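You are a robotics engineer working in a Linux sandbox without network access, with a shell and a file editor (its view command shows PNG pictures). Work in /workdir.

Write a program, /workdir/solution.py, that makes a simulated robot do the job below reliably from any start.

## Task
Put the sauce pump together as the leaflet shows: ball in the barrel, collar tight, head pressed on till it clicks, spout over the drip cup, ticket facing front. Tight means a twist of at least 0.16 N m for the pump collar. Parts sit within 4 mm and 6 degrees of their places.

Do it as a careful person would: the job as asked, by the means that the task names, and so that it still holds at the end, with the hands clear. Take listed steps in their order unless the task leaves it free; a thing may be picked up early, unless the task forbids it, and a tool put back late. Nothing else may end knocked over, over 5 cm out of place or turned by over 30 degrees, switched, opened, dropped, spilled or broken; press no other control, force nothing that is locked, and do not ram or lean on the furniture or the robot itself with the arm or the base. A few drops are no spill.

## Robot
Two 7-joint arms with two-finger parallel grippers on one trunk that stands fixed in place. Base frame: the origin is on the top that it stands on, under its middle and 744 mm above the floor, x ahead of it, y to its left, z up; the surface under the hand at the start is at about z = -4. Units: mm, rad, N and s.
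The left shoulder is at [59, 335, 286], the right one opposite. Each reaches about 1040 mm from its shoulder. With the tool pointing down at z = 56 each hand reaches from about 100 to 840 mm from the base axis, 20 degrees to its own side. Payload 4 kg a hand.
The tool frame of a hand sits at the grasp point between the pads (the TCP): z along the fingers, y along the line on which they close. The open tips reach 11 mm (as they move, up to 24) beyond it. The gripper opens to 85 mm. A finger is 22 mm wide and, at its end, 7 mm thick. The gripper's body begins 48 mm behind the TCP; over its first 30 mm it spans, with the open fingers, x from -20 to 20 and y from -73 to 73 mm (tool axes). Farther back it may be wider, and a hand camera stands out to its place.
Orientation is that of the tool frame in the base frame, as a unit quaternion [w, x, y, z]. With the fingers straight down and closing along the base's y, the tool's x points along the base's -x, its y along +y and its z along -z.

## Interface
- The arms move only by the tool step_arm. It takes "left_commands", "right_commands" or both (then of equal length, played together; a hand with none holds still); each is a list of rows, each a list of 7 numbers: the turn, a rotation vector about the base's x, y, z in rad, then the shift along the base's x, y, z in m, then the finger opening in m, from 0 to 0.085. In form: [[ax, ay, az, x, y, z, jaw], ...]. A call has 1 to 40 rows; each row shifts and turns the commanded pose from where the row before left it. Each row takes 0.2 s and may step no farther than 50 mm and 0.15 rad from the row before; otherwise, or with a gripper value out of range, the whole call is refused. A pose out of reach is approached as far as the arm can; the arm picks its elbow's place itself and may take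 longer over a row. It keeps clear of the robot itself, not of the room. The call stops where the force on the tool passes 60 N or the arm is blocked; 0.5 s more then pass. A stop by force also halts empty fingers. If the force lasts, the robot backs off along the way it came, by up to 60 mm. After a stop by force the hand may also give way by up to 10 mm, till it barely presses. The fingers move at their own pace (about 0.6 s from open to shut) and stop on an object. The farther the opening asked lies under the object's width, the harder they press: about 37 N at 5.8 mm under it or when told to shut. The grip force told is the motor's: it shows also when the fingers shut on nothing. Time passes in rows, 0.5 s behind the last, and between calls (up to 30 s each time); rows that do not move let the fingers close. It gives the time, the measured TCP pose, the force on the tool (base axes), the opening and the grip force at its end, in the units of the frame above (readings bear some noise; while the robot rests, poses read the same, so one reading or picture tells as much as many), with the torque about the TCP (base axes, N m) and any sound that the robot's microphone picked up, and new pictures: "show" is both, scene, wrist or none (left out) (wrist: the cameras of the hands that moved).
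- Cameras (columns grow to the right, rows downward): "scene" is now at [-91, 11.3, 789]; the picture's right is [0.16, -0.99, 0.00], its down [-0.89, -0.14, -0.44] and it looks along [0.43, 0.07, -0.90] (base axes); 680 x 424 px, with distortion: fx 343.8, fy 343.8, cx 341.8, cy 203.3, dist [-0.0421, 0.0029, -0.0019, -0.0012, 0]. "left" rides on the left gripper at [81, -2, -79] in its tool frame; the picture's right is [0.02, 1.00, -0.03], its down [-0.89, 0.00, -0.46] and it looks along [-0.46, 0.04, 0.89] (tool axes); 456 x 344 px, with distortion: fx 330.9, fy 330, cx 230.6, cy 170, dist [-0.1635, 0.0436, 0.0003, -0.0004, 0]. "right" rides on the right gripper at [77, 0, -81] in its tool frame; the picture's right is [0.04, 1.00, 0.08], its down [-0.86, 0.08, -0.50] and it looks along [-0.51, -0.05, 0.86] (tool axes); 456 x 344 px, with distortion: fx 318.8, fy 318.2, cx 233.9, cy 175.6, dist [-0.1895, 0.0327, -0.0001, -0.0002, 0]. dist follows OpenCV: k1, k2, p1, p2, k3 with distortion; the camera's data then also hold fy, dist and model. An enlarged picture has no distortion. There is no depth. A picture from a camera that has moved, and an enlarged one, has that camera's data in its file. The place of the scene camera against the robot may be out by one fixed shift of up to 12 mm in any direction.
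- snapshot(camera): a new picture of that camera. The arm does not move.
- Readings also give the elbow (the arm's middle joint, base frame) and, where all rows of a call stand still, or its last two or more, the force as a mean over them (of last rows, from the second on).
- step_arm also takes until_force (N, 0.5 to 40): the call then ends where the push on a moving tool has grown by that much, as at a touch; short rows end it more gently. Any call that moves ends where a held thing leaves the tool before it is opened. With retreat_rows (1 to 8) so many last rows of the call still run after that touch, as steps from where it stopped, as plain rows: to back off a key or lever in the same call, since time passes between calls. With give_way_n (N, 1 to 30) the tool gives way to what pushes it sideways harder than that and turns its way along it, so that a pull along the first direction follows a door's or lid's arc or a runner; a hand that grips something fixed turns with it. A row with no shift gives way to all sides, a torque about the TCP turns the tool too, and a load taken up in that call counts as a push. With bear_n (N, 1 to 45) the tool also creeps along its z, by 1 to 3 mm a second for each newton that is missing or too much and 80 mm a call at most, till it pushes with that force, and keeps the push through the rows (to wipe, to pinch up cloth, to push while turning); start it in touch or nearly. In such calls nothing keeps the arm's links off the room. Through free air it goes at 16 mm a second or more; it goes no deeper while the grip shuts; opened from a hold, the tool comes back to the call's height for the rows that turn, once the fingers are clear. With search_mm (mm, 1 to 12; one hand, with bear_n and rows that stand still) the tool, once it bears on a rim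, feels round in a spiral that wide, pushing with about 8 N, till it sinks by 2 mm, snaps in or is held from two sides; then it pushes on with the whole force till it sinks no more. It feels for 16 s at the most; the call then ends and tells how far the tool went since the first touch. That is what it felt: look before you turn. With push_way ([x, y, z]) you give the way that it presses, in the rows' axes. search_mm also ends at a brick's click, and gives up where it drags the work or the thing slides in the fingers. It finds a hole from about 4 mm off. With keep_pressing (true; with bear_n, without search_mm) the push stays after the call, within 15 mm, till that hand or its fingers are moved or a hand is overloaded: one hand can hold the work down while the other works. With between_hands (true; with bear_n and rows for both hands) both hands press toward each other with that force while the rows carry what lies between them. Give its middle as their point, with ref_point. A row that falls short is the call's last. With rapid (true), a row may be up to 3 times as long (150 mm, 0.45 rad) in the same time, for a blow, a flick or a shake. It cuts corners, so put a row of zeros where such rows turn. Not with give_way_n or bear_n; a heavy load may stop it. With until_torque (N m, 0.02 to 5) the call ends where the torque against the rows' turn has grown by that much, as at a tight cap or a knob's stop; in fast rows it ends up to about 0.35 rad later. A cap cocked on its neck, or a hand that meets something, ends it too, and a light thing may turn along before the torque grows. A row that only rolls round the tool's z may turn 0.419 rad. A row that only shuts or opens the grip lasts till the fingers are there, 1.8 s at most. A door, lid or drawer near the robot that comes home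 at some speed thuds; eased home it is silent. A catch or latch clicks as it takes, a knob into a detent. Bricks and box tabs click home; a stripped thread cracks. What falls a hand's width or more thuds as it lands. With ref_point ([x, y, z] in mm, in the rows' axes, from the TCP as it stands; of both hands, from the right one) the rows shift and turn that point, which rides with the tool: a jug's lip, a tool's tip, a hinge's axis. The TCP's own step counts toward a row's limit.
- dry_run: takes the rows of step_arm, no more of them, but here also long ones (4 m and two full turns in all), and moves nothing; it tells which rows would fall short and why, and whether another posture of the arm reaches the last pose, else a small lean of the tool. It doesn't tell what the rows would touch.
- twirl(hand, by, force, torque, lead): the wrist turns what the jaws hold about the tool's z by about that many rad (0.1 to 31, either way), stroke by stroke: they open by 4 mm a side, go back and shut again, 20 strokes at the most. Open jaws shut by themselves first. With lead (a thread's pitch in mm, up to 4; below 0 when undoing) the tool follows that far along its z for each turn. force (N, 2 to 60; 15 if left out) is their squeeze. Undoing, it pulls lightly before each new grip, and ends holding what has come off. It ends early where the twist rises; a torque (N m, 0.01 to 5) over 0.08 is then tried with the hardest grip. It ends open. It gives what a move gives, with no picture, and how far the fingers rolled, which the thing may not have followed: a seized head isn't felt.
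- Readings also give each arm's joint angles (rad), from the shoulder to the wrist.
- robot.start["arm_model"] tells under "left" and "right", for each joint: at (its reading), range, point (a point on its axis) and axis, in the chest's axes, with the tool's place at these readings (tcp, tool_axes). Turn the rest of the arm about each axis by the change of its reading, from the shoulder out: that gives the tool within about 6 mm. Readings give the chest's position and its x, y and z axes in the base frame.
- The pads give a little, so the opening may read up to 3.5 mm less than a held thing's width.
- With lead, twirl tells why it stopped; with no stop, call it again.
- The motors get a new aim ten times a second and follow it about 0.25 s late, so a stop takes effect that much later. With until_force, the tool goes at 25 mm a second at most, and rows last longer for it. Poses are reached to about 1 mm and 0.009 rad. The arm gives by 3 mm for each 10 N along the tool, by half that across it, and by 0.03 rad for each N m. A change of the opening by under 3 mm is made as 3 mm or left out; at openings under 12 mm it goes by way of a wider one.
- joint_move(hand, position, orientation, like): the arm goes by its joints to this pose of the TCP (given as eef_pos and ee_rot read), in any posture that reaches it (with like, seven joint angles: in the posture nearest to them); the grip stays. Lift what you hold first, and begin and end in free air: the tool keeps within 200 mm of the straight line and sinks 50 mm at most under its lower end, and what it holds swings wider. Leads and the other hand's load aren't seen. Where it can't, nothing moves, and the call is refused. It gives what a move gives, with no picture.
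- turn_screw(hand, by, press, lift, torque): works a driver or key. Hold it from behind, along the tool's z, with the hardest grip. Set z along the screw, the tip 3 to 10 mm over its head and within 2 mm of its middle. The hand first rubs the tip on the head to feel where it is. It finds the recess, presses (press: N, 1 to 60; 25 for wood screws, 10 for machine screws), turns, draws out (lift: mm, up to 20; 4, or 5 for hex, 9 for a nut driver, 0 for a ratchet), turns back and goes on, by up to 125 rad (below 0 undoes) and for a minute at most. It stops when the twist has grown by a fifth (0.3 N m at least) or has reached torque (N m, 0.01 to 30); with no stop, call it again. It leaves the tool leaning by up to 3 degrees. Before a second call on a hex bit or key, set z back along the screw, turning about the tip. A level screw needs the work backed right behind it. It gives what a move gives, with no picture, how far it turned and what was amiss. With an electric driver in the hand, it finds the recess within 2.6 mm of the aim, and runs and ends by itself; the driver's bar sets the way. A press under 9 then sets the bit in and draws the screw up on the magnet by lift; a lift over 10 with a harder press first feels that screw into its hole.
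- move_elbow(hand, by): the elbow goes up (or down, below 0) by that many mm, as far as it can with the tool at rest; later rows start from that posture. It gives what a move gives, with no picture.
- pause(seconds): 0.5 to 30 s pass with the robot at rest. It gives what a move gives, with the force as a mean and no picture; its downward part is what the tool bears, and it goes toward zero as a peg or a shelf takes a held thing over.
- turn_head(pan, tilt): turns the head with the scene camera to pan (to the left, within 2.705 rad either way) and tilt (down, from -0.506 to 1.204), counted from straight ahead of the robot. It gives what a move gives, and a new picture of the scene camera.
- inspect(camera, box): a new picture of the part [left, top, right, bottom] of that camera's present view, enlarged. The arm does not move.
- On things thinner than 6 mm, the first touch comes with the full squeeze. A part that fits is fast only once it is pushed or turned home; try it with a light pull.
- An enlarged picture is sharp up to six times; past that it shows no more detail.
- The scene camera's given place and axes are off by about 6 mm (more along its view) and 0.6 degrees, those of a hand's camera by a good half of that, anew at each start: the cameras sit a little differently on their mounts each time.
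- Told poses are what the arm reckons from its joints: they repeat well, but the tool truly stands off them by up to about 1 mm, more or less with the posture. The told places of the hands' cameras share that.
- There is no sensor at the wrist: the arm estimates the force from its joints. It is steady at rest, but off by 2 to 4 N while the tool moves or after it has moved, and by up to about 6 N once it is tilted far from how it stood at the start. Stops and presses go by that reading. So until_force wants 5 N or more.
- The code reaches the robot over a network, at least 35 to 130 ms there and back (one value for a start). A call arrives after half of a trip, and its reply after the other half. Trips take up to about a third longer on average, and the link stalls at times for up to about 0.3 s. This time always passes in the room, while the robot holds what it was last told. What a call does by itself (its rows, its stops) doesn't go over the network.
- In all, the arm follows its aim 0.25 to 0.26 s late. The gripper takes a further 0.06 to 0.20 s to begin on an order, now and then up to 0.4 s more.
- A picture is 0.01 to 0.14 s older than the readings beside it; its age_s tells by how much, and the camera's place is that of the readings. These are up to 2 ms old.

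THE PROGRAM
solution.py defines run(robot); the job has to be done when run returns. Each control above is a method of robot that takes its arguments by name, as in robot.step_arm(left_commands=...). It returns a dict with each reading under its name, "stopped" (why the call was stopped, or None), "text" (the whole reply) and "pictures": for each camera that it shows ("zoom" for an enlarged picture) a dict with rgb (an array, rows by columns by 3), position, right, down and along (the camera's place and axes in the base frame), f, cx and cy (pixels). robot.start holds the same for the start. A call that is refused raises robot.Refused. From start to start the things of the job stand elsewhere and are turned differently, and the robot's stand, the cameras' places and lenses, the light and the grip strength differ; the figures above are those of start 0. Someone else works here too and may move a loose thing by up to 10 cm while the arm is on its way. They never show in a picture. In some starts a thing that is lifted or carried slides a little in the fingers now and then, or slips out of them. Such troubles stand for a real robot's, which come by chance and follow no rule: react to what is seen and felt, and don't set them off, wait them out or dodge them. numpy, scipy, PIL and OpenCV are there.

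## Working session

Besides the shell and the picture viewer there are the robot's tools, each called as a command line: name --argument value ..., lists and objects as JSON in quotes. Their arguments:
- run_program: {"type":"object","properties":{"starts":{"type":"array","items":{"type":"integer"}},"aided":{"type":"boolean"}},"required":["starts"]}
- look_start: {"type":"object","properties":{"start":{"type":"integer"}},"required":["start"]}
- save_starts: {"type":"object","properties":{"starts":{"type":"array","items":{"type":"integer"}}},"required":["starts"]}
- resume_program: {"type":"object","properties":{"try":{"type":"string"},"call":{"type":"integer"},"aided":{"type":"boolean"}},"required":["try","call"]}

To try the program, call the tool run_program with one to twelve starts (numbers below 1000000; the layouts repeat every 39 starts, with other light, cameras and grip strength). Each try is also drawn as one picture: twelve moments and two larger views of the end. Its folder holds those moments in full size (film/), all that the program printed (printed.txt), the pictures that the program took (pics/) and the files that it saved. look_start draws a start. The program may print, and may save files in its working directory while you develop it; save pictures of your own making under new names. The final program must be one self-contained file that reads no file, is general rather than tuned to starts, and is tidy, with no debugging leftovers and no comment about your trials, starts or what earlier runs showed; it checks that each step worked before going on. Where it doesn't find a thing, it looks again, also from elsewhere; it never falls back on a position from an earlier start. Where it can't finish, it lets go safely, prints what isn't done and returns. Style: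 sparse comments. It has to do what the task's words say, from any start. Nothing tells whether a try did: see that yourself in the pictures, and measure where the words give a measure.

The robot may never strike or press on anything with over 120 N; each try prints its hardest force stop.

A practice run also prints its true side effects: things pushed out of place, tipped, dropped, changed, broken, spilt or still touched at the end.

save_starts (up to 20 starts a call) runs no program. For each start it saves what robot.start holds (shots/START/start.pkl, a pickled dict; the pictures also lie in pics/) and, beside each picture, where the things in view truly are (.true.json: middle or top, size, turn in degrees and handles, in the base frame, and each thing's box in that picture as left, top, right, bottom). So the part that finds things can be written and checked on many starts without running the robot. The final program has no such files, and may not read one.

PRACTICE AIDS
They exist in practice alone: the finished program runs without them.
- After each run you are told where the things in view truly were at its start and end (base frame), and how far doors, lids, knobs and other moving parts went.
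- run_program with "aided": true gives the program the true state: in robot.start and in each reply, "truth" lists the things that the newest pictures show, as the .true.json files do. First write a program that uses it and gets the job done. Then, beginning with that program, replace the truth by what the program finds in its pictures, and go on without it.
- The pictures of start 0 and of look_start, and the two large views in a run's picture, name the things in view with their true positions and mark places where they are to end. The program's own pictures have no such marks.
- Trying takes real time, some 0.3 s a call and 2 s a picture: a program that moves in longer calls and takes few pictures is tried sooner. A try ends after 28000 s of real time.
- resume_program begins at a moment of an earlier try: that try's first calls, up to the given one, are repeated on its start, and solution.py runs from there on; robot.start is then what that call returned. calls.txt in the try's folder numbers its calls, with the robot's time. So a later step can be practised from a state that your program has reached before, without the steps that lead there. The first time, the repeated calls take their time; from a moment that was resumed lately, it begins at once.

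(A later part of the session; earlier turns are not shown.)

```bash
cd /workdir && cat src/40* src/50*
```

```text
# ---------------------------------------------------------------- what stands on the table

CELL, CENTRE = 2.0, (350, 0, 0)
GRID = np.stack(np.meshgrid(np.arange(-160, 1000, CELL), np.arange(-800, 900, CELL), [0.0], indexing="ij"), -1)[:, :, 0]


def cells(points):
    index = np.round((points[..., :2] - GRID[0, 0, :2]) / CELL).astype(int)
    return tuple(np.clip(index, 0, np.array(GRID.shape[:2]) - 1).T)


def peaks(chart, spacing, least):
    """Grid points at the highest values of a chart, best first and some way apart."""
    skip = max(int(spacing / CELL / 5), 1)
    values, points = chart[::skip, ::skip].ravel(), GRID[::skip, ::skip].reshape(-1, 3)
    order = np.argsort(-values)[:np.sum(values > least)]
    points = points[order]
    while len(points):
        yield points[0]
        points = points[np.abs(points - points[0]).max(1) > spacing]


def distinct(finds, spacing):
    """Of some (score, body) pairs, those that have no better one near by, best first."""
    finds = sorted(finds, key=first, reverse=True)
    return [(score, body) for rank, (score, body) in enumerate(finds)
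            if all(norm(body.middle - better.middle) > spacing for _, better in finds[:rank])]


def rolls(body):
    return body.name == "ball" or not LOOKS[body.name].symmetry and abs(body.axis[2]) < 0.7


class World:
    def __init__(self):
        self.table, self.scale, self.bodies = -5.0, 1.0, {}
        self.margin = self.bare = None

    def __getitem__(self, name):
        return self.bodies[name]

    def put(self, body):
        self.bodies[body.name] = body

    def join(self, name, other, at):
        """Makes one body part of another that stands upright, so that both are measured as one."""
        body = self[name]
        self.put(body.moved(upright(body.origin, body.yaw)).joined(self.bodies.pop(other), at))

    def without(self, *names):
        return [body for body in self.bodies.values() if body.name not in names]

    def chart(self, picture, paint, height, weight=1):
        pixels = picture.project(GRID + EZ * (self.table + height))
        return sample(picture.paint(paint) * weight, pixels) * picture.inside(pixels)

    def map_table(self, picture):
        """Charts where the table is bare, and how far each place lies inside its edge."""
        mask = (self.chart(picture, "table", 0) > 0.5).astype(np.uint8)
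        self.bare = cv2.medianBlur(mask, 5)
        mask = cv2.morphologyEx(mask, cv2.MORPH_OPEN, np.ones((21, 21)))
        cv2.fillConvexPoly(mask, cv2.convexHull(cv2.findNonZero(mask)), 1)
        self.margin = CELL * (cv2.distanceTransform(mask, cv2.DIST_L2, 3) - cv2.distanceTransform(1 - mask, cv2.DIST_L2, 3))

    def silhouette(self, picture, votes, name, shape, yaws, give):
        """The upright box that covers the most votes in the picture, and the share that vote for it."""
        sums, corners = np.cumsum(cv2.blur(votes, (5, 5)), 1), Body(name, shape(1)).corners
        heat = cv2.blur(cv2.blur(votes[::4, ::4], (40, 40)), (20, 20))
        seed = picture.on_level(4.0 * np.array(cv2.minMaxLoc(heat)[3]), self.table + 100) - 100 * EZ
        run = np.linspace(0.01, 0.99, 50)[:, None, None]

        def placed(values):
            sizes = 1 + np.sin(values[3:]) * (0.1, give)
            return upright(seed + 60 * np.r_[values[:2], 0], values[2] / 2), *sizes

        def covered(values):
            at, scale, stretch = placed(values)
            pixels = picture.project(apply(at, corners * scale * (1, 1, stretch)))
            hull = cv2.convexHull(pixels.astype(np.float32))[:, 0]
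            sides = np.roll(hull, -1, 0) - hull
            return sample(sums, hull + run * sides).mean(0) @ sides[:, 1], cv2.contourArea(hull)

        def climb(start):
            options = dict(initial_simplex=start + 0.6 * np.eye(6, 5), xatol=0.02, fatol=50)
            return minimize(lambda values: -covered(values)[0], start, method="Nelder-Mead", options=options)

        starts = np.array(list(itertools.product(steps(3, 0.5), steps(4, 0.5), 2 * yaws, [0], [0])))
        starts = sorted(starts, key=lambda start: -covered(start)[0])[:5]
        best = climb(min(map(climb, starts), key=lambda result: result.fun).x).x
        at, scale, stretch = placed(best)
        return Body(name, shape(stretch), at, scale), np.divide(*covered(best))

    def find_obstacles(self, picture):
        """Finds the cartons and the leaflet."""
        paper, brown, table = (picture.paint(paint) for paint in ("paper", "brown", "table"))
        shown, over_table = np.pad(np.ones_like(paper)[4:-4, 4:-4], 4), np.zeros_like(paper)
        for body in picture.robot + [self["stand"]]:
            picture.blank(shown, body, 4)
        rim = picture.project(GRID[np.abs(self.margin - 4) < 2] + EZ * self.table)
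        cv2.fillConvexPoly(over_table, cv2.convexHull(rim.astype(np.int32)), 1)
        votes = shown * (paper * over_table - table - brown)
        votes[int(picture.project(self["stand"].point((-120, 0, 0)))[1]):] = 0
        self.put(self.silhouette(picture, votes, "leaflet", leaflet_shape, self["stand"].yaw + steps(0.5, 0.15), 0)[0])
        self.put(Body("leaflet foot", LEAFLET_FOOT, self["leaflet"].at, self["leaflet"].scale))
        picture.blank(shown, self["leaflet"])
        votes = brown - shown * (paper + table)
        for number in range(3):
            carton, share = self.silhouette(picture, votes, f"carton {number}", carton_shape, np.arange(6) * PI / 6, 0.18)
            picture.blank(votes, carton, 8)
            if share > 0.2:
                self.put(carton.moved(carton.at, 1.06 * carton.scale))

    def gap_under(self, body):
        """How far a body's foot is above what lies under its middle."""
        drop = ray_lengths(self.without(body.name), body.middle, -EZ[None])[0]
        return body.foot - max(body.middle[2] - drop, self.table)

    def free_spots(self, radius):
        """Bare places on the table, first those that are roomy and near to both arms."""
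        bare = self.bare.copy()
        for body in self.without():
            bare[cells(body.cloud)] = 0
        room = CELL * cv2.distanceTransform(bare, cv2.DIST_L2, 3)
        awkward = norm(GRID - CENTRE) + 2 * np.maximum(220 - GRID[..., 0], 0)
        merit = (room > radius) * (2000 + 3 * np.minimum(room, radius + 50) - awkward)
        return [spot + EZ * self.table for spot in itertools.islice(peaks(merit, 70, 0), 10)]

    def room_gauge(self, body, fixtures):
        """A function that tells how much room a body has after a level shift."""
        points = np.vstack([other.cloud for other in self.without(body.name) + fixtures])
        points = points[points[:, 2] > body.foot + 2]
        return lambda shift: min(body.clearance(points - shift, 30 + body.reach), self.margin[cells(body.middle + shift)] - 40)

    def ways_out(self, body, fixtures):
        """Level shifts that take a body away from the things round it, sideways if it rolls. Best first."""
        room, choices = self.room_gauge(body, fixtures), []
        for way in circle(2 if rolls(body) and body.name != "ball" else 24) @ turn(EZ * (heading(body.axis) + PI / 2)).T:
            shifts = np.arange(0, 150, 10)[:, None] * way
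            rooms = np.array([room(shift) for shift in shifts])
            squeeze = np.maximum(min(rooms[0] - 2, 0) - np.minimum.accumulate(rooms), 0)
            merits = rooms - 20 * squeeze - 0.1 * norm(shifts) - 0.2 * norm(body.middle + shifts - CENTRE)
            choices.append(max(zip(merits[2:] - merits[0], shifts[2:]), key=first))
        return [shift for gain, shift in sorted(choices, key=first, reverse=True)[:8] if gain > 0]

    def ways_over(self, pot, fixtures):
        """The level ways in which a fallen pot has room to be tipped toward standing. Best first."""
        room = self.room_gauge(pot, fixtures)
        ways = unit((-pot.axis[None] if pot.axis[2] > -0.7 else circle(4) @ pot.at[:3, :3].T) * (1, 1, 0))
        return sorted((way for way in ways if min(room(100 * way), room(130 * way)) > 0), key=lambda way: -room(220 * way))

    def overlaps(self, body, others):
        points = body.skin(max(body.reach / 6, 4))
        points += unit(body.middle - points) * min(0.25 * body.reach, 12)
        return any(np.mean(other.distance(points[points[:, 2] > self.table + 7]) < 0) > 0.1 for other in others
                   if norm(other.middle - body.middle) < other.reach + body.reach)

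    def spots(self, picture, name, height):
        """Points at a height over the table where the picture shows a thing's paint, best first."""
        looks, unexplained = LOOKS[name], np.ones(picture.size[::-1], np.float32)
        for body in picture.screens:
            if looks.radius > 10 or body.name not in ("stand", "board"):
                picture.blank(unexplained, body)
        chart = self.chart(picture, looks.paint, height, 0.5 + unexplained / 2) * (self.margin > 0)
        chart = cv2.GaussianBlur(chart, (0, 0), 0.6 * looks.radius / CELL)
        if name == "stand":
            chart = ramp(chart, 0.6, 0.9) * cv2.blur(self.chart(picture, "table", 0), (181, 181))
        spots = np.array(list(itertools.islice(peaks(chart, looks.span, 0.2), 600))).reshape(-1, 3)
        spots = spots + EZ * (self.table + height)
        return spots[in_sight(spots, picture.eye, picture.screens, 25)]

    def matches(self, picture, name, lying):
        """Likely poses of a thing that lies in a given way on the table or the lid, as (score, body), best first."""
        looks, body = LOOKS[name], Body(name, SHAPES[name], pose(R=turn(lying)), self.scale)
        picture.screens = picture.robot + self.without(name)
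        anchor = body.point(looks.anchor)
        symmetry = looks.symmetry if abs(body.axis[2]) > 0.99 else 1
        arc = 2 * PI * norm((body.corners - anchor)[:, :2]).max() / (2.2 * looks.step)
        yaws = np.linspace(0, 2 * PI / symmetry, int(arc / symmetry), endpoint=False) if symmetry else np.zeros(1)
        if name == "stand":
            yaws = yaws[np.abs(wrap(yaws)) < 1.4]
        height, lid, guesses = anchor[2] - body.corners[:, 2].min(), self.bodies.get("lid"), []
        spots = list(self.spots(picture, name, height + 2)[:max(150 // len(yaws), 6)])
        if lid and lid.foot > self.table + 50:
            high = self.spots(picture, name, height + lid.foot + 9 - self.table)
            spots += list(high[norm((high - lid.origin)[:, :2]) < lid.reach][:6])
        for spot in spots:
            tries = [body.moved(upright(spot, yaw) @ shifted(body.at, -anchor)) for yaw in yaws]
            found = [(*picture.best_shift(b, looks.span, looks.step, True), b) for b in tries]
            shift, score, best = max(found, key=lambda entry: entry[1])
            way = picture.on_level(picture.project(spot) + shift, spot[2]) - spot
            guesses.append((score, best.moved(shifted(best.at, way))))
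        results = []
        for _, body in sorted(guesses, key=first, reverse=True)[:8]:
            estimate = Estimate(body, (20, 20, 2), (0, 0, 0.2), 0.02 if name == "stand" else 0.005)
            body, = fit([picture], [estimate], 2 * looks.step, 1.3 * looks.step, looks.step / 4)
            picture.offset = np.zeros(3)
            if not self.overlaps(body, picture.others(body)):
                score = picture.score(body, looks.step / 2, True) * min(1, picture.share_seen(body) / 0.7) ** 0.5
                results.append((score, body))
        return distinct(results, 8)


# ---------------------------------------------------------------- the robot

class Trouble(Exception):
    """A step did not go as planned."""


class Missing(Trouble):
    """A thing was not found although the cameras looked everywhere."""


class Unsafe(Exception):
    """The hands keep meeting things where the way seems clear."""


class Arm:
    def __init__(self, rig, side):
        self.rig, self.side, self.sign = rig, side, 1 if side == "left" else -1
        self.lens = Lens(side, rig.readings["pictures"][side])
        self.mount = inverse(self.at) @ told_pose(self.lens.data)
        self.shoulder = np.array([60.0, 330.0 * self.sign, 286.0])
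        self.sweep = Body(side + " upper arm", ARM_SWEEP, on(*self.shoulder[:2]))
        self.aim, self.samples, self.jaw, self.load = self.at, 1, 85.0, None

    def reading(self, name):
        return np.array(self.rig.readings[f"{self.side}_{name}"])

    @property
    def at(self):
        rotation = Rotation.from_quat(np.roll(self.reading("ee_rot"), -1))
        return pose(self.reading("eef_pos"), rotation.as_matrix())

    @property
    def opening(self):
        return float(self.reading("opening"))

    @property
    def is_gripping(self):
        return self.opening > self.jaw + 1.2

    @property
    def held(self):
        return self.load.moved(self.at @ self.load.at)

    def bodies(self):
        wrist, elbow = self.shoulder + self.wrist(self.at), self.reading("elbow")
        links = Body(self.side + " arm", [rod(self.shoulder, elbow, 54), rod(elbow, wrist, 48)])
        return [hand_model(self.side + " hand", self.opening).moved(self.at), links] + ([self.held] if self.load else [])

    def wrist(self, T):
        return T[:3, 3] - WRIST_TO_TCP * T[:3, 2] - self.shoulder

    def posture(self, T):
        """The wrist's azimuth, radius and height, the hand's roll from outward, and its tilt."""
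        wrist, tilt = self.wrist(T), swing(-EZ, T[:3, 2])
        roll = wrap(heading(turn(-tilt) @ T[:3, 0]) - heading(wrist))
        return np.array([heading(wrist), norm(wrist[:2]), wrist[2], roll, *tilt[:2]])

    def pose_of(self, posture):
        azimuth, radius, height, roll, *tilt = posture
        R = turn([*tilt, 0]) @ turn(EZ * (azimuth + roll)) @ DOWN
        return pose(self.shoulder + radius * level(azimuth) + height * EZ + WRIST_TO_TCP * R[:, 2], R)

    def present_posture(self):
        posture, roll = self.posture(self.aim), -self.sign * self.reading("joint angles")[6]
        posture[3] = roll + wrap(posture[3] - roll)
        return posture

    def within_reach(self, T):
        """The nearest pose at the same height that the wrist can take."""
        wrist = self.wrist(T)
        limits = np.sqrt(np.maximum(np.square(REACH) - wrist[2] ** 2, 200 ** 2))
        outward = level(heading(wrist))
        T = shifted(T, outward * (np.clip(norm(wrist[:2]), *limits) - norm(wrist[:2])))
        return pose(T[:3, 3], turn(np.cross(outward, EZ) * max(self.bend(T) - BEND, 0)) @ T[:3, :3])

    def bend(self, T):
        """The angle between forearm and tool, with the elbow up."""
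        wrist = self.wrist(T)
        span = np.clip(norm(wrist), *REACH)
        pitch = np.arcsin(unit(wrist)[2]) - np.arccos((FOREARM ** 2 + span ** 2 - UPPER_ARM ** 2) / (2 * FOREARM * span))
        return norm(swing(np.cos(pitch) * level(heading(wrist)) + np.sin(pitch) * EZ, T[:3, 2]))

    def reaches(self, T):
        wrist = self.wrist(T)
        return REACH[0] < norm(wrist) < REACH[1] and norm(wrist[:2]) > 200 and 0.15 < self.bend(T) < BEND

    def gaze(self, target, distance, roll, slant):
        """The tool pose that aims the camera at a point, rolled from outward and slanted from straight down."""
        R = turn(EZ * (heading(target - self.shoulder) + roll)) @ turn(EY * slant) @ DOWN
        R = R @ turn(swing(self.mount[:3, 2], EZ))
        camera = pose(R=R) @ self.mount @ self.lens.fix
        return pose(target - camera[:3, 3] - distance * camera[:3, 2], R)

    def rows(self, poses, stride, twist=0.14):
        rows = []
        for a, b in zip([self.aim] + list(poses), poses):
            rotation, shift = rotvec_of(b[:3, :3] @ a[:3, :3].T), b[:3, 3] - a[:3, 3]
            count = int(max(norm(shift) / stride, norm(rotation) / twist)) + 1
            rows += [np.r_[rotation / count, shift / count / 1000, self.jaw / 1000].tolist()] * count
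        return rows

    def can_follow(self, poses):
        rows = self.rows(poses[::-len(poses) // 20][::-1], 1e3, 1.5)
        return "every row is in reach" in self.rig.call("dry_run", **{self.side + "_commands": rows})["text"]

    def play(self, poses, stride, rest, **options):
        rows = self.rows(poses, stride) + [[0.0] * 6 + [self.jaw / 1000]] * rest
        for k in range(0, len(rows), 40):
            reply = self.rig.call("step_arm", **{self.side + "_commands": rows[k:k + 40]}, **options)
            if reply["stopped"] or "out of reach" in reply["text"]:
                break
        return reply

    def follow(self, poses, stride=48.0, rest=0, **options):
        """Moves through the poses and keeps track of the commanded pose."""
        start, goal = self.aim, poses[-1] if len(poses) else self.aim
        reply = self.play(poses, stride, rest, **options)
        miss = self.at[:3, 3] - goal[:3, 3]
        if "row's line" in (reply["stopped"] or ""):
            way = unit(goal[:3, 3] - start[:3, 3])
            self.aim = shifted(goal, way * (miss @ way))
        elif reply["stopped"] or "bear_n" in options or not is_near(self.at, goal, 1.8, 0.02):
            self.aim, self.samples = self.at, 1
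        elif len(poses) and not options:
            self.samples = min(self.samples + 1, 8)
            self.aim = shifted(goal, miss / self.samples)
        else:
            self.aim = goal
        return reply

    def move(self, poses, stride=48.0):
        """Moves through free air."""
        if not poses:
            return
        stopped = self.follow(poses, stride, rest=1)["stopped"]
        if not stopped and not is_near(self.aim, poses[-1], 1.8, 0.02) and is_near(self.at, poses[-1], 30, 0.1):
            stopped = self.follow(poses[-1:], stride, rest=1)["stopped"]
        if stopped and "left the tool" in stopped:
            raise Trouble("it slipped out of the fingers")
        self.rig.bumps += bool(stopped)
        if stopped and self.rig.bumps > 2:
            raise Unsafe("the hands keep meeting things on their way")
        if stopped or not is_near(self.at, poses[-1], 10, 0.06):
            raise Trouble(f"the {self.side} hand {'met something' if stopped else 'fell short'}")

    def jump(self, T):
        """Tries to go to a pose by the joints, and by stages into a posture far from their ends."""
        azimuth, _, _, roll, *_ = self.posture(T)
        plain = np.array([-self.sign * azimuth, 0.3, 0, 1.3, 0, 1.6, -self.sign * roll])
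        for share in 1 / 3, 1 / 2, 1:
            with suppress(Trouble):
                self.rig.call("joint_move", hand=self.side, position=T[:3, 3].tolist(),
                              orientation=np.roll(Rotation.from_matrix(T[:3, :3]).as_quat(), 1).tolist(),
                              like=(share * plain + (1 - share) * self.reading("joint angles")).tolist())
        self.aim, self.samples = self.at, 1
        return is_near(self.at, T, 10, 0.06)

    def rise(self, height):
        self.move([shifted(self.aim, height * EZ)], stride=15)

    def draw_back(self, height):
        """Rises by a height along the tool's own axis."""
        self.move([self.within_reach(shifted(self.aim, height * self.aim[:3, 2] / self.aim[2, 2]))], stride=15)

    def set_jaw(self, jaw):
        self.jaw = float(jaw)
        self.follow([], rest=2)

    def lower(self, goal, force):
        """Goes to the goal or to a touch, and returns how far it stayed above the goal."""
        self.follow([goal], stride=5, until_force=force)
        return self.at[2, 3] - goal[2, 3]

    def push(self, goal, force):
        """Pushes down to the goal, the force or a click.

        The arm yields sideways under load, so each small step also brings it back over the goal.
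        """
        limit, self.rig.clicked = self.reading("force")[2] + force, False
        for _ in range(30):
            above = (self.at - goal)[2, 3]
            if self.rig.clicked or above < 0 or self.reading("force")[2] > limit:
                break
            aim = shifted(goal, EZ * (above - 1.5)) @ inverse(self.at) @ self.aim
            stopped = self.play([aim], 15, 1)["stopped"]
            log('  push',(self.at-goal)[:3,3],self.reading("force"))
            self.aim = self.at if stopped else aim
        self.follow([shifted(goal, EZ * (self.at - goal)[2, 3])], rest=1)


class Rig:
    """The robot with its latest readings, arms and cameras."""

    def __init__(self, robot):
        self.robot, self.readings = robot, dict(robot.start)
        self.bumps, self.clicked = 0, False
        self.arms = [Arm(self, "left"), Arm(self, "right")]
        self.scene = Lens("scene", robot.start["pictures"]["scene"])
        self.lenses = [self.scene] + [arm.lens for arm in self.arms]
        self.head = told_pose(self.scene.data)
        self.fixtures = [MAST] + [Body(arm.side + " base", ARM_BASE, on(*arm.shoulder[:2])) for arm in self.arms]

    def call(self, name, **arguments):
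        try:
            reply = getattr(self.robot, name)(**arguments)
        except self.robot.Refused as refusal:
            raise Trouble(f"{name} was refused: {refusal}") from refusal
        self.readings.update(reply)
        self.clicked |= any(sound in str(reply.get("heard")) for sound in ("snap", "click"))
        return reply

    def bodies(self, besides=None):
        return self.fixtures + [body for arm in self.arms if arm is not besides for body in arm.bodies()]

    def turn_head(self, pan, tilt):
        self.head = told_pose(self.call("turn_head", pan=pan, tilt=tilt)["pictures"]["scene"])

    def viewpoint(self, lens):
        told = [arm.at @ arm.mount for arm in self.arms if arm.lens is lens] or [self.head]
        return told[0] @ lens.fix

    def enlarge(self, lens, low, high):
        box = np.r_[np.maximum(low, 0), np.minimum(high, lens.size)].tolist()
        return self.call("inspect", camera=lens.name, box=box)["pictures"]["zoom"]

    def close_up(self, lens, points, border):
        """A picture of some points with a border in mm, enlarged no more than is sharp."""
        at = self.viewpoint(lens)
        pixels, border = lens.pixels(at, points), border * lens.data["f"] / norm(points.mean(0) - at[:3, 3])
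        half = lens.size * np.clip(np.max((np.ptp(pixels, axis=0) + 2 * border) / lens.size), 1 / 6, 1) / 2
        middle = np.clip((pixels.min(0) + pixels.max(0)) / 2, half, lens.size - half)
        return self.enlarge(lens, middle - half, middle + half)

    def mosaic(self, lens, low, high, columns, rows):
        """One picture of a box, put together from enlarged tiles."""
        size = (high - low) / (columns, rows)
        tiles = [self.enlarge(lens, low + size * cell - 2, low + size * cell + size + 2)
                 for cell in itertools.product(range(columns), range(rows))]
        return stitched(self.enlarge(lens, low, high), tiles)
```

```bash
cd /workdir && cat src/55* src/70* src/20*
```

```text
# ---------------------------------------------------------------- travel

class Mover:
    """Takes the hands from place to place without touching anything."""

    ROOM, ALOFT = 22.0, 460.0
    WAYS = [EZ] + [unit(level(k * PI / 4) + slope * EZ) for slope in (1, 0) for k in range(8)]

    def __init__(self, rig, world):
        self.rig, self.world = rig, world
        self.busy, self.failures = None, []

    def gauge(self, arm, jaw):
        """A function that tells how much room a hand and its load have at a pose."""
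        points = np.vstack([body.cloud for body in self.rig.bodies(arm) + self.world.without() + [arm.sweep]])
        riders = [hand_model("hand", jaw)] + ([arm.load] if arm.load else [])

        def room(T):
            bodies = [rider.moved(T @ rider.at) for rider in riders]
            return min(min(body.clearance(points, self.ROOM), body.foot - self.world.table) for body in bodies)

        return room

    def climb(self, arm, T, jaw, top):
        """Poses from T up to a height that edge away from whatever is near."""
        room = self.gauge(arm, jaw)
        path, here = [T], room(T)
        least = min(here - 1.5, 12)
        while T[2, 3] < top and len(path) < 50:
            stride, choices = np.clip(1.4 * here, 5, 30), []
            for way in self.WAYS:
                step = arm.within_reach(shifted(T, way * stride))
                choices.append((room(step), step))
                if choices[-1][0] >= (self.ROOM if here > 4 or way is not EZ else least):
                    break
            here, T = max(choices, key=lambda choice: choice[0] + 0.3 * choice[1][2, 3])
            if here < least:
                break
            path.append(T)
        return path

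    def arc(self, arm, a, b):
        """Poses from a to b that swing round the shoulder and keep the wrist off its stop."""
        start, end, roll = arm.posture(a), arm.posture(b), arm.present_posture()[3]
        start[3] = roll + wrap(start[3] - roll)
        change = end - start
        turning = np.hypot(change[0] + change[3], norm(change[4:]))
        count = int(max(turning / 0.13, norm(b[:3, 3] - a[:3, 3]) / 38)) + 1
        poses = [arm.pose_of(start + change * k / count) for k in range(1, count + 1)]
        for T, z in zip(poses, np.linspace(a[2, 3], b[2, 3], count + 1)[1:]):
            T[2, 3] = z
        return [arm.within_reach(T) for T in poses]

    def routes(self, arm, goal, jaw, heights):
        """Ways to the goal as (up, across, down), the low and roomy ones first."""
        legs = self.climb(arm, arm.aim, arm.opening, heights[-1]), self.climb(arm, goal, jaw, heights[-1])
        room, narrow = self.gauge(arm, max(arm.opening, jaw)), []
        for height in heights:
            if all(leg[-1][2, 3] >= height for leg in legs):
                up, down = (leg[:1 + sum(T[2, 3] < height for T in leg)] for leg in legs)
                across = self.arc(arm, up[-1], down[-1])
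                width, route = min(map(room, up[-1:] + across)), (up[1:], across, down[-2::-1])
                if width >= self.ROOM:
                    yield route
                elif width >= 5:
                    narrow.append((width, route))
        yield from (route for _, route in sorted(narrow, key=first, reverse=True))

    def travel(self, arm, goal, jaw=None):
        """Takes a hand to a pose. A new opening is set on the way, where there is room for it."""
        jaw = arm.jaw if jaw is None or arm.load else jaw
        if is_near(arm.aim, goal, 3, 0.03) and jaw == arm.jaw:
            return
        heights = max(arm.aim[2, 3], goal[2, 3]) + np.array([0, 15, 40, 70, 110, 150, 200, 260, 330])
        for up, across, down in itertools.islice(self.routes(arm, goal, jaw, heights), 4):
            route = up + across + down
            if arm.can_follow(route):
                if jaw != arm.jaw:
                    arm.move(up)
                    arm.set_jaw(jaw)
                    route = across + down
                return arm.move(route)
        for up, across, down in self.routes(arm, goal, jaw, [self.ALOFT]):
            arm.move(up)
            arm.set_jaw(jaw)
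            for k in 0, len(across) // 3, 2 * len(across) // 3, len(across) - 1:
                if arm.jump(across[k]) and arm.can_follow(across[k:] + down):
                    return arm.move(across[k:] + down)
        raise Trouble(f"there is no clear way for the {arm.side} hand")

    def park(self, arm):
        """Puts a hand aside, from where its camera watches the stand."""
        place = np.array([230.0, 600 * arm.sign, 350])
        out = heading(place - (self.world["stand"].origin if "stand" in self.world.bodies else (350, 0, 0)))
        self.travel(arm, pose(place, turn(level(out + PI / 2) * 0.5) @ turn(EZ * out) @ DOWN), 85.0)

    def park_all(self, besides=None):
        for arm in sorted(self.rig.arms, key=lambda arm: -abs(arm.aim[1, 3])):
            if arm is not besides:
                self.park(arm)

    def unwind(self, arm):
        """Turns an arm whose shoulder has wound itself up back to its plain posture, high over the table."""
        joints = np.abs(arm.reading("joint angles"))
        if joints[0] > 2.8 or joints[2] > 1.5 and not arm.load:
            with suppress(Trouble):
                self.travel(arm, arm.pose_of([0, 400, 440, arm.posture(arm.aim)[3], 0, 0]))
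                arm.jump(arm.aim)

    def bring(self, arm, goal, jaw=None):
        """Travels with the other hand out of the way. A goal that can't be reached is avoided from then on."""
        self.park_all(besides=arm)
        self.busy = arm
        self.unwind(arm)
        try:
            self.travel(arm, goal, jaw)
        except Trouble:
            self.failures.append((arm, goal))
            raise

    def effort(self, arm, T):
        """How awkward a pose is for an arm."""
        roll, stretch = abs(arm.posture(T)[3]), norm(arm.wrist(T))
        if roll > 2.7 or T[2, 2] > -0.5 or not (arm.reaches(T) and arm.reaches(shifted(T, 50 * EZ))):
            return np.inf
        cost = 6 * ramp(roll, 1.5, 2.7) ** 2 + 3 * ramp(stretch, 640, 720) ** 2 + 3 * ramp(stretch, 330, 256) ** 2
        cost += 6 * ramp(T[2, 2], -0.7, -0.5)
        cost += sum(10 * ramp(np.abs(T - F)[:3, :3].max(), 0.9, 0) for other, F in self.failures
                    if other is arm and norm((T - F)[:2, 3]) < 50)
        return cost + 0.1 * roll + 0.2 * np.abs(T - arm.aim)[:3, :3].max() + 0.001 * norm((T - arm.aim)[:3, 3])

    def crowding(self, T, jaw, ignored):
        """How near a hand comes to other things at a pose or a little above, and how much they block its camera."""
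        hand, bodies = hand_model("hand", jaw).moved(T), self.world.without(*ignored)
        points = np.vstack([body.cloud for body in bodies] + [body.cloud - 25 * EZ for body in bodies if body.name == "head"])
        room = hand.clearance(points[points[:, 2] > hand.foot - 0.3], 16)
        fixed = np.vstack([body.cloud + back * T[:3, 2] for body in self.rig.fixtures for back in (0, 110)])
        room = min(room, hand.clearance(fixed) - 10)
        if room < 1.5 or hand.foot < self.world.table + 0.4:
            return np.inf
        tips = hand.point(circle(8) * 10 + EZ * fingertip(jaw))
        hidden = ~in_sight(tips, hand.point((80, 0, -80)) + 30 * EZ, bodies, 15)
        return 14 * ramp(room, 16, 1.5) ** 2 + 3 * hidden.mean()

    def best_pose(self, options, jaw, ignored=(), limit=np.inf):
        """The cheapest of some (arm, tool pose) pairs, as (cost, arm, pose)."""
        best = limit, None, None
        for effort, arm, T in sorted(((self.effort(*option), *option) for option in options), key=first):
            if effort >= best[0]:
                break
            cost = effort + self.crowding(T, jaw, ignored)
            if cost < best[0]:
                best = cost, arm, T
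        return best

    def visit(self, options, jaw, ignored=(), lift=0.0):
        """Brings a hand over the best of some (arm, tool pose) pairs, and returns that pair."""
        for _ in range(4):
            _, arm, T = self.best_pose(options, jaw, ignored)
            if arm is None:
                break
            try:
                self.bring(arm, shifted(T, lift * EZ), jaw)
                return arm, T
            except Trouble:
                options = [option for option in options if option[1] is not T]
        raise Trouble("neither hand can get there")


# ---------------------------------------------------------------- choosing a hand and a grip

# Where a part is held: the point between the pads, the closing direction, the width there,
# how far along the part the fingertips go, a cost for holds that are meant for tight places, and the range of the hand's lean.
PAD, LEAN = 11.0, 0.96
Hold = namedtuple("Hold", "point across width floor cost lean", defaults=[0.0, (0, LEAN)])
HOLDS = {
    "pot": [Hold((0, 48.4, 92), EY, 3, 80), Hold((0, -48.4, 92), EY, 3, 80, 1)],
    "lid": [Hold((0, 0, 20), level(k * PI / 8), 39.9, 11, 0.1 * k) for k in range(4)] + [Hold((0, 44.5, 1.5), EY, 3, 5)],
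    "barrel": [Hold((0, 0, 124), EY, 30, 118), Hold((0, 0, 85), EY, 30, 60, 10)],
    "ball": [Hold((0, 0, 6.65), EY, 13.3, 3)],
    "spring": [Hold((0, 0, 30), EY, 20.8, 22), Hold((0, 0, 20), EY, 20.8, 9, 10)],
    "plunger": [Hold((0, 0, 46), EY, 11.5, 32), Hold((0, 0, 53), EY, 11.5, 46, 4), Hold((0, 0, 28), EY, 11.5, 15, 10),
                Hold((0, 0, 63), EY, 8.5, 57.5, 10)],
    "collar": [Hold((0, 0, 24), EY, 50.4, 17), Hold((0, 0, 29), EY, 50.4, 27.1, 6), Hold((0, 0, 12), EY, 50.4, 3, 6)],
    "head": [Hold((0, 0, 17), EY, 32.5, 8), Hold((-94.3, 0, 5), EX, 8.4, 7.5), Hold((-35, 0, 16.4), EY, 8.4, 12, 20),
             Hold((-30, 0, 16.5), EZ, 8.4, -20, 60)],
    "cup": [Hold((0, 0, 22), EY, 51.5, 11), Hold((0, 0, 8), EY, 46, 14)],
    "ticket": [Hold((0, 0, 37), EX, 3.6, 28, 0, (0.21, LEAN)), Hold((0, 0, 22), EY, 52.2, 14, 10, (0, 0.21))],
}
SLENDER = "barrel", "ball", "spring", "plunger", "ticket"
TILTS = [sign * tilt for tilt in (0, 0.21, 0.42, 0.63, 0.8, LEAN) for sign in (1, -1)][1:]

Grip = namedtuple("Grip", "cost tool width jaw")
Plan = namedtuple("Plan", "cost arm grip pick")


def is_upright(body):
    return body.axis[2] > 0.9


def symmetry_of(name):
    return 1 if name == "ticket" else LOOKS[name].symmetry


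def spins(at, symmetry):
    count = symmetry or 24
    return [at @ upright(0, 2 * PI * k / count) for k in range(count)]


def nearest_spin(at, like, symmetry):
    """A pose turned about its own axis, within a symmetry, to come nearest to another."""
    R = at[:3, :3].T @ like[:3, :3]
    angle = np.arctan2(R[1, 0] - R[0, 1], R[0, 0] + R[1, 1])
    return at @ upright(0, angle - wrap(angle, 2 * PI / symmetry) if symmetry else angle)


def pad_spots(limits, width):
    """Good points between the pads to hold a part at, each with a cost.

    No pad's corner passes the limits, which are (way in the tool's axes, distance from the point).
    """
    x, depth = np.mgrid[-10:10.1:0.5, 0.5:14.1:0.25]
    fits = np.all([PAD * abs(way[0]) - x * way[0] + depth * way[2] < limit + 0.01 for way, limit in limits], 0)
    x, depth = x[:, 0], np.where(fits, depth, 0.01).max(1)
    risk = 1 / depth + 1 / (PAD - np.abs(x))
    best = risk.argmin()
    return [(np.array([x[k], 0, fingertip(width) - depth[k]]), 2 * risk[k] + abs(x[k] - x[best]))
            for k in best + np.array([0, -8, 8, -15, 15]) if 0 <= k < len(x) and risk[k] < min(risk[best] + 0.25, 2.5)]


def grips_on(body):
    """The ways to hold a body as it lies, with the tool's pose in the body's frame, plainest first."""
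    down, grips = -EZ if is_upright(body) else -body.at[2, :3], []
    for hold, side, tilt in itertools.product(HOLDS[body.name], (1, -1), TILTS):
        point, width, y = np.multiply(hold.point, body.scale), hold.width * body.scale, side * hold.across
        height = body.point(hold.point)[2] - body.foot
        to_floor = hold.floor * body.scale - point[2]
        limits = [(EZ * np.sign(to_floor), abs(to_floor)), (down, height - min(0.2 * height, 2))]
        if hold.lean[0] <= abs(tilt) <= hold.lean[1] and abs(down @ y) < 0.45 and (to_floor < 0 or down[2] > -0.5):
            y = unit(y - down * (down @ y)) if abs(down @ y) < 0.16 else y
            z = turn(y * tilt) @ unit(down - y * (down @ y))
            R = np.column_stack([np.cross(y, z), y, z])
            for (spot, risk), gap in itertools.product(pad_spots([(way @ R, limit) for way, limit in limits], width), (7, 3)):
                cost = hold.cost + risk + 10 * tilt ** 2 + 2 * abs(tilt) + 0.5 * (7 - gap)
                grips.append(Grip(cost, pose(point - R @ spot, R), width, max(width + 2 * gap, 12.5)))
    return sorted(grips, key=lambda grip: grip.cost)


def righted(load):
    """The turn of a held body when the hand leans as far as it can toward setting it upright."""
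    R = DOWN @ load.at[:3, :3]
    lean = swing(R[:, 2], EZ)
    return turn(unit(lean) * min(norm(lean), LEAN)) @ R


def plan_transfer(mover, body, seat):
    """The best way to take a body to a seat or, with no seat, to take it so that it can be set down better."""
    best = Plan(np.inf, None, None, None)
    symmetry = symmetry_of(body.name) if abs(body.axis[2]) > 0.9 else 1
    stances = spins(nearest_spin(body.at, mover.world["stand"].at, symmetry), symmetry)
    for grip, arm in itertools.product(grips_on(body), mover.rig.arms):
        cost = grip.cost
        if not seat and body.name not in SLENDER:
            cost += 60 * max(norm(swing(-EZ, grip.tool[:3, 2])) - LEAN - 0.3, 0)
        if cost >= best.cost or hand_model("hand", grip.jaw).moved(body.at @ grip.tool).clearance(body.cloud, 2) < 0.5:
            continue
        picking, _, pick = mover.best_pose([(arm, at @ grip.tool) for at in stances], grip.jaw, [body.name], best.cost - cost)
        placing, place = 0.0, pick
        if seat and pick is not None:
            options = seat.options(arm, grip.tool, grip.width)
            placing, _, place = mover.best_pose(options, grip.jaw, [body.name], best.cost - cost - picking)
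        if place is not None:
            best = Plan(cost + picking + placing, arm, grip, pick)
    return best if best.arm else None


# ---------------------------------------------------------------- models, at nominal size

def both(half):
    return -half, half


def on(x, y, z=0.0):
    return pose((x, y, z))


def rod(start, end, radius):
    way = end - start
    return Round("robot", (-radius, norm(way) + radius), radius, at=pose(start, turn(swing(EZ, way))))


SHAPES = {
    "stand": [Block("steel", (-127, 62.8), (-136.3, 63.5), (0, 5)),
              Block("steel", both(58.25), both(58.25), (5, 80), wall=5.5, rims=(1,)),
              Round("steel", (5, 10), 25.5, 23, on(-95, 0)),
              Block("black", both(7.4), both(32.7), (5, 18.5), wall=(4.6, 5), at=on(-48.6, -100)),
              Block("black", both(2.8), both(27.7), (5, 6.8), at=on(-48.6, -100), rims=())],
    "pot": [Block("black", both(49.9), both(49.9), (3, 100.6), wall=3, corner=6, rims=(1,)),
            Block("black", both(49.9), both(49.9), (0, 3), corner=6, rims=(0,))],
    "lid": [Block("white", both(46), both(46), (0, 5.7), wall=3, rims=()),
            Block("white", both(54), both(54), (5.7, 8.8), bore=15.6),
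            Round("white", (8.8, 27.8), 19.1, 15.6, rims=(1,))],
    "barrel": [Round("white", (0, 48), 5.8, rims=(0,)),
               Round("white", (48, 55.8), (5.8, 15), rims=()),
               Round("white", (55.8, 113.6), 15, 11.9, rims=(0,), mouth=False),
               Round("white", (113.6, 116.5), 18.8, 11.9, mouth=False),
               Round("white", (116.5, 128.9), 15, 11.9, rims=(1,))],
    "ball": [Sphere("chrome", 6.65, on(0, 0, 6.65))],
    "spring": [Coil("wire", 10.4, 0.6, (0, 1, 7, 8), (0.8, 2.95, 31.8, 33.9))],
    "plunger": [Round("blue", (0, 12.6), 11.3),
                Round("mirror", (12.6, 56.6), 5.75),
                Round("mirror", (56.6, 65.4), 4.25, rims=(1,)),
                Round("chrome", (65.4, 66.7), (4.25, 3.15), rims=(1,), sides=False)],
    "collar": [Round("black", (0, 26), 25.2, 20, rims=(0,)),
               Round("black", (25, 26), 20, rims=(), sides=False),
               Round("black", (26, 30.3), 25.2, 6.7, rims=(1,))],
    "head": [Round("red", (0, 9.75), 10.9, rims=(0,)),
             Round("red", (9.75, 23.6), 16.25),
             Round("red", (23.6, 26), (15, 10), rims=(), sides=False),
             Round("red", (16, 95), 4.2, at=pose((0, 0, 17.1), turn(EY * -1.591)), rims=()),
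             Sphere("red", 4.2, on(-94.3, 0, 15.2)),
             Round("red", (1, 15), 4.2, at=on(-94.3, 0), rims=())],
    "cup": [Round("white", (0, 3), (21.05, 21.45), rims=(0,)),
            Round("white", (3, 9.5), (21.45, 22.3), (18.7, 19.5), rims=()),
            Round("white", (9.5, 24.6), (22.3, 26.05), (19.5, 23.3), rims=(1,))],
    "ticket": [Block("yellow", both(1.8), both(26.1), (0, 44.2))],
    "rest": [Block("green", (2.7, 19.1), both(33.6), (0, 14.7)),
             Block("green", (-19.1, -2.7), both(33.6), (0, 14.7)),
             Block("green", both(2.7), both(33.6), (0, 5), rims=())],
    "board": [Block("green", both(67), both(67), (0, 5)),
              Round("green", (5, 43.8), 10.3, 6.3, on(38.7, 33.8), rims=(1,)),
              Round("green", (5, 13), 16.1, 12.2, on(38.7, -33.8), rims=(1,)),
              Round("green", (5, 13), 15.7, 11.8, on(-38.7, 33.8), rims=(1,)),
              Round("green", (5, 7.3), 9.2, 5.5, on(-38.7, -33.8), rims=(1,), sides=False)],
}

# How a thing is found: a paint that shows in a spot of some radius round an anchor point, the search span and
# step, its turn symmetry (0 is round) and the turns from upright into the other ways that it can lie.
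Looks = namedtuple("Looks", "paint anchor radius span step symmetry lying")
LOOKS = {
    "stand": Looks("steel", (-25, -25, 30), 70, 50, 3.5, 1, []),
    "board": Looks("green", (0, 0, 5), 50, 25, 2.5, 1, []),
    "rest": Looks("green", (0, 0, 10), 20, 16, 1.7, 2, []),
    "pot": Looks("black", (0, 0, 50), 45, 25, 2.5, 4, [EY * PI / 2]),
    "lid": Looks("white", (0, 0, 10), 40, 30, 2.5, 4, [EY * PI]),
    "barrel": Looks("white", (0, 0, 90), 12, 24, 1.7, 0, [EY * 1.51]),
    "ball": Looks("chrome", (0, 0, 6.65), 4, 12, 0.9, 0, []),
    "spring": Looks("wire", (0, 0, 17), 9, 14, 1.3, 0, [EY * PI / 2]),
    "plunger": Looks("blue", (0, 0, 7), 8, 14, 1.3, 0, [EY * 1.69]),
    "collar": Looks("black", (0, 0, 15), 20, 20, 1.7, 0, [EY * PI, EY * PI / 2]),
    "head": Looks("red", (0, 0, 17), 13, 10, 2.0, 1, [EX * PI, EX * PI / 2, EX * -PI / 2]),
    "cup": Looks("white", (0, 0, 12), 20, 24, 1.7, 0, [EY * PI, EY * 1.37]),
    "ticket": Looks("yellow", (0, 0, 25), 8, 18, 1.3, 2, [EY * PI / 2]),
}

MAST = Body("mast", [Round("robot", (0, 60), 62),
                     Round("robot", (60, 130), 30),
                     Block("robot", (-115, 60), both(26), (128, 152)),
                     rod(np.array([-22, 0, 160]), np.array([-150, 0, 620]), 22)])
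ARM_BASE = [Block("robot", both(49), both(49), (-10, 6)), Round("robot", (6, 340), 49)]
ARM_SWEEP = [Round("robot", (200, 520), (65, 120))]
POT_RIM = [Block("black", both(46.9), both(46.9), (100.5, 100.6), rims=(1,))]
LEAFLET_FOOT = [Block("paper", (-52, 100), both(205), (0, 25))]
UPPER_ARM, FOREARM, WRIST_TO_TCP = 421.0, 314.0, 309.5
REACH, BEND = (256, 720), 1.97


def leaflet_shape(stretch):
    return [Block("paper", (0, 2), both(210), (0, 323 * stretch), at=pose((-70, 0, 2), turn(EY * 0.61)))]


def carton_shape(stretch):
    return [Block("brown", both(75), both(120), (0, 200 * stretch))]


def fingertip(jaw):
    """How far the fingertips reach beyond the TCP at an opening."""
    return np.sqrt(57.3 ** 2 - (jaw / 2 - 5.6) ** 2) - 33.25


def pad_model(name, jaw, at):
    """The light strips on the finger pads' near sides, and the pads' far edges."""
    length, solids = fingertip(jaw) - np.array([37.44, 5]), []
    for side in (1, -1):
        solids += [Block("robot", (10.99, 11), side * (jaw / 2 + np.array([1.57, 6.61])), length, rims=(0,)),
                   Block("robot", (-11, -10.99), side * (jaw / 2 + np.array([0, 0.01])), length, rims=(0,))]
    return Body(name, solids, at)


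@lru_cache
def hand_model(name, jaw):
    """The room taken by the gripper with its camera and wrist, in the tool frame."""
    tip, half, span = fingertip(jaw), jaw / 2, 62 + 12 * jaw / 85
    finger = [(11, 0, 6.6, tip - 37.5, tip),
              (7, 2, 13.5, tip - 40, tip - 6),
              (12, 2, 21, tip - 46, tip - 38.5),
              (12, 2, 28, -48, tip - 42.5),
              (12, 2, 32, -48, tip - 47.5),
              (19.5, 1, 14, -48, tip - 41),
              (14, 2, (31 + span - half) / 2, -48, tip - 51),
              (14, 2, span - half, -48, -42)]
    solids = [Block("robot", both(x), (side * (half + inner), side * (half + outer)), z)
              for x, inner, outer, *z in finger for side in (1, -1)]
    solids += [Block("robot", both(20), both(span), (-95, -48)),
               Block("robot", both(33), both(43), (-98, -62)),
               Round("robot", (-135, -98), 39),
               Round("robot", (-360, -135), 47),
               Block("robot", (-56, -30), both(25), (-124, -82)),
               Block("robot", (30, 100), both(24), (-125, -76)),
               Block("robot", (37, 80), both(46), (-177, -135))]
    return Body(name, solids)
```

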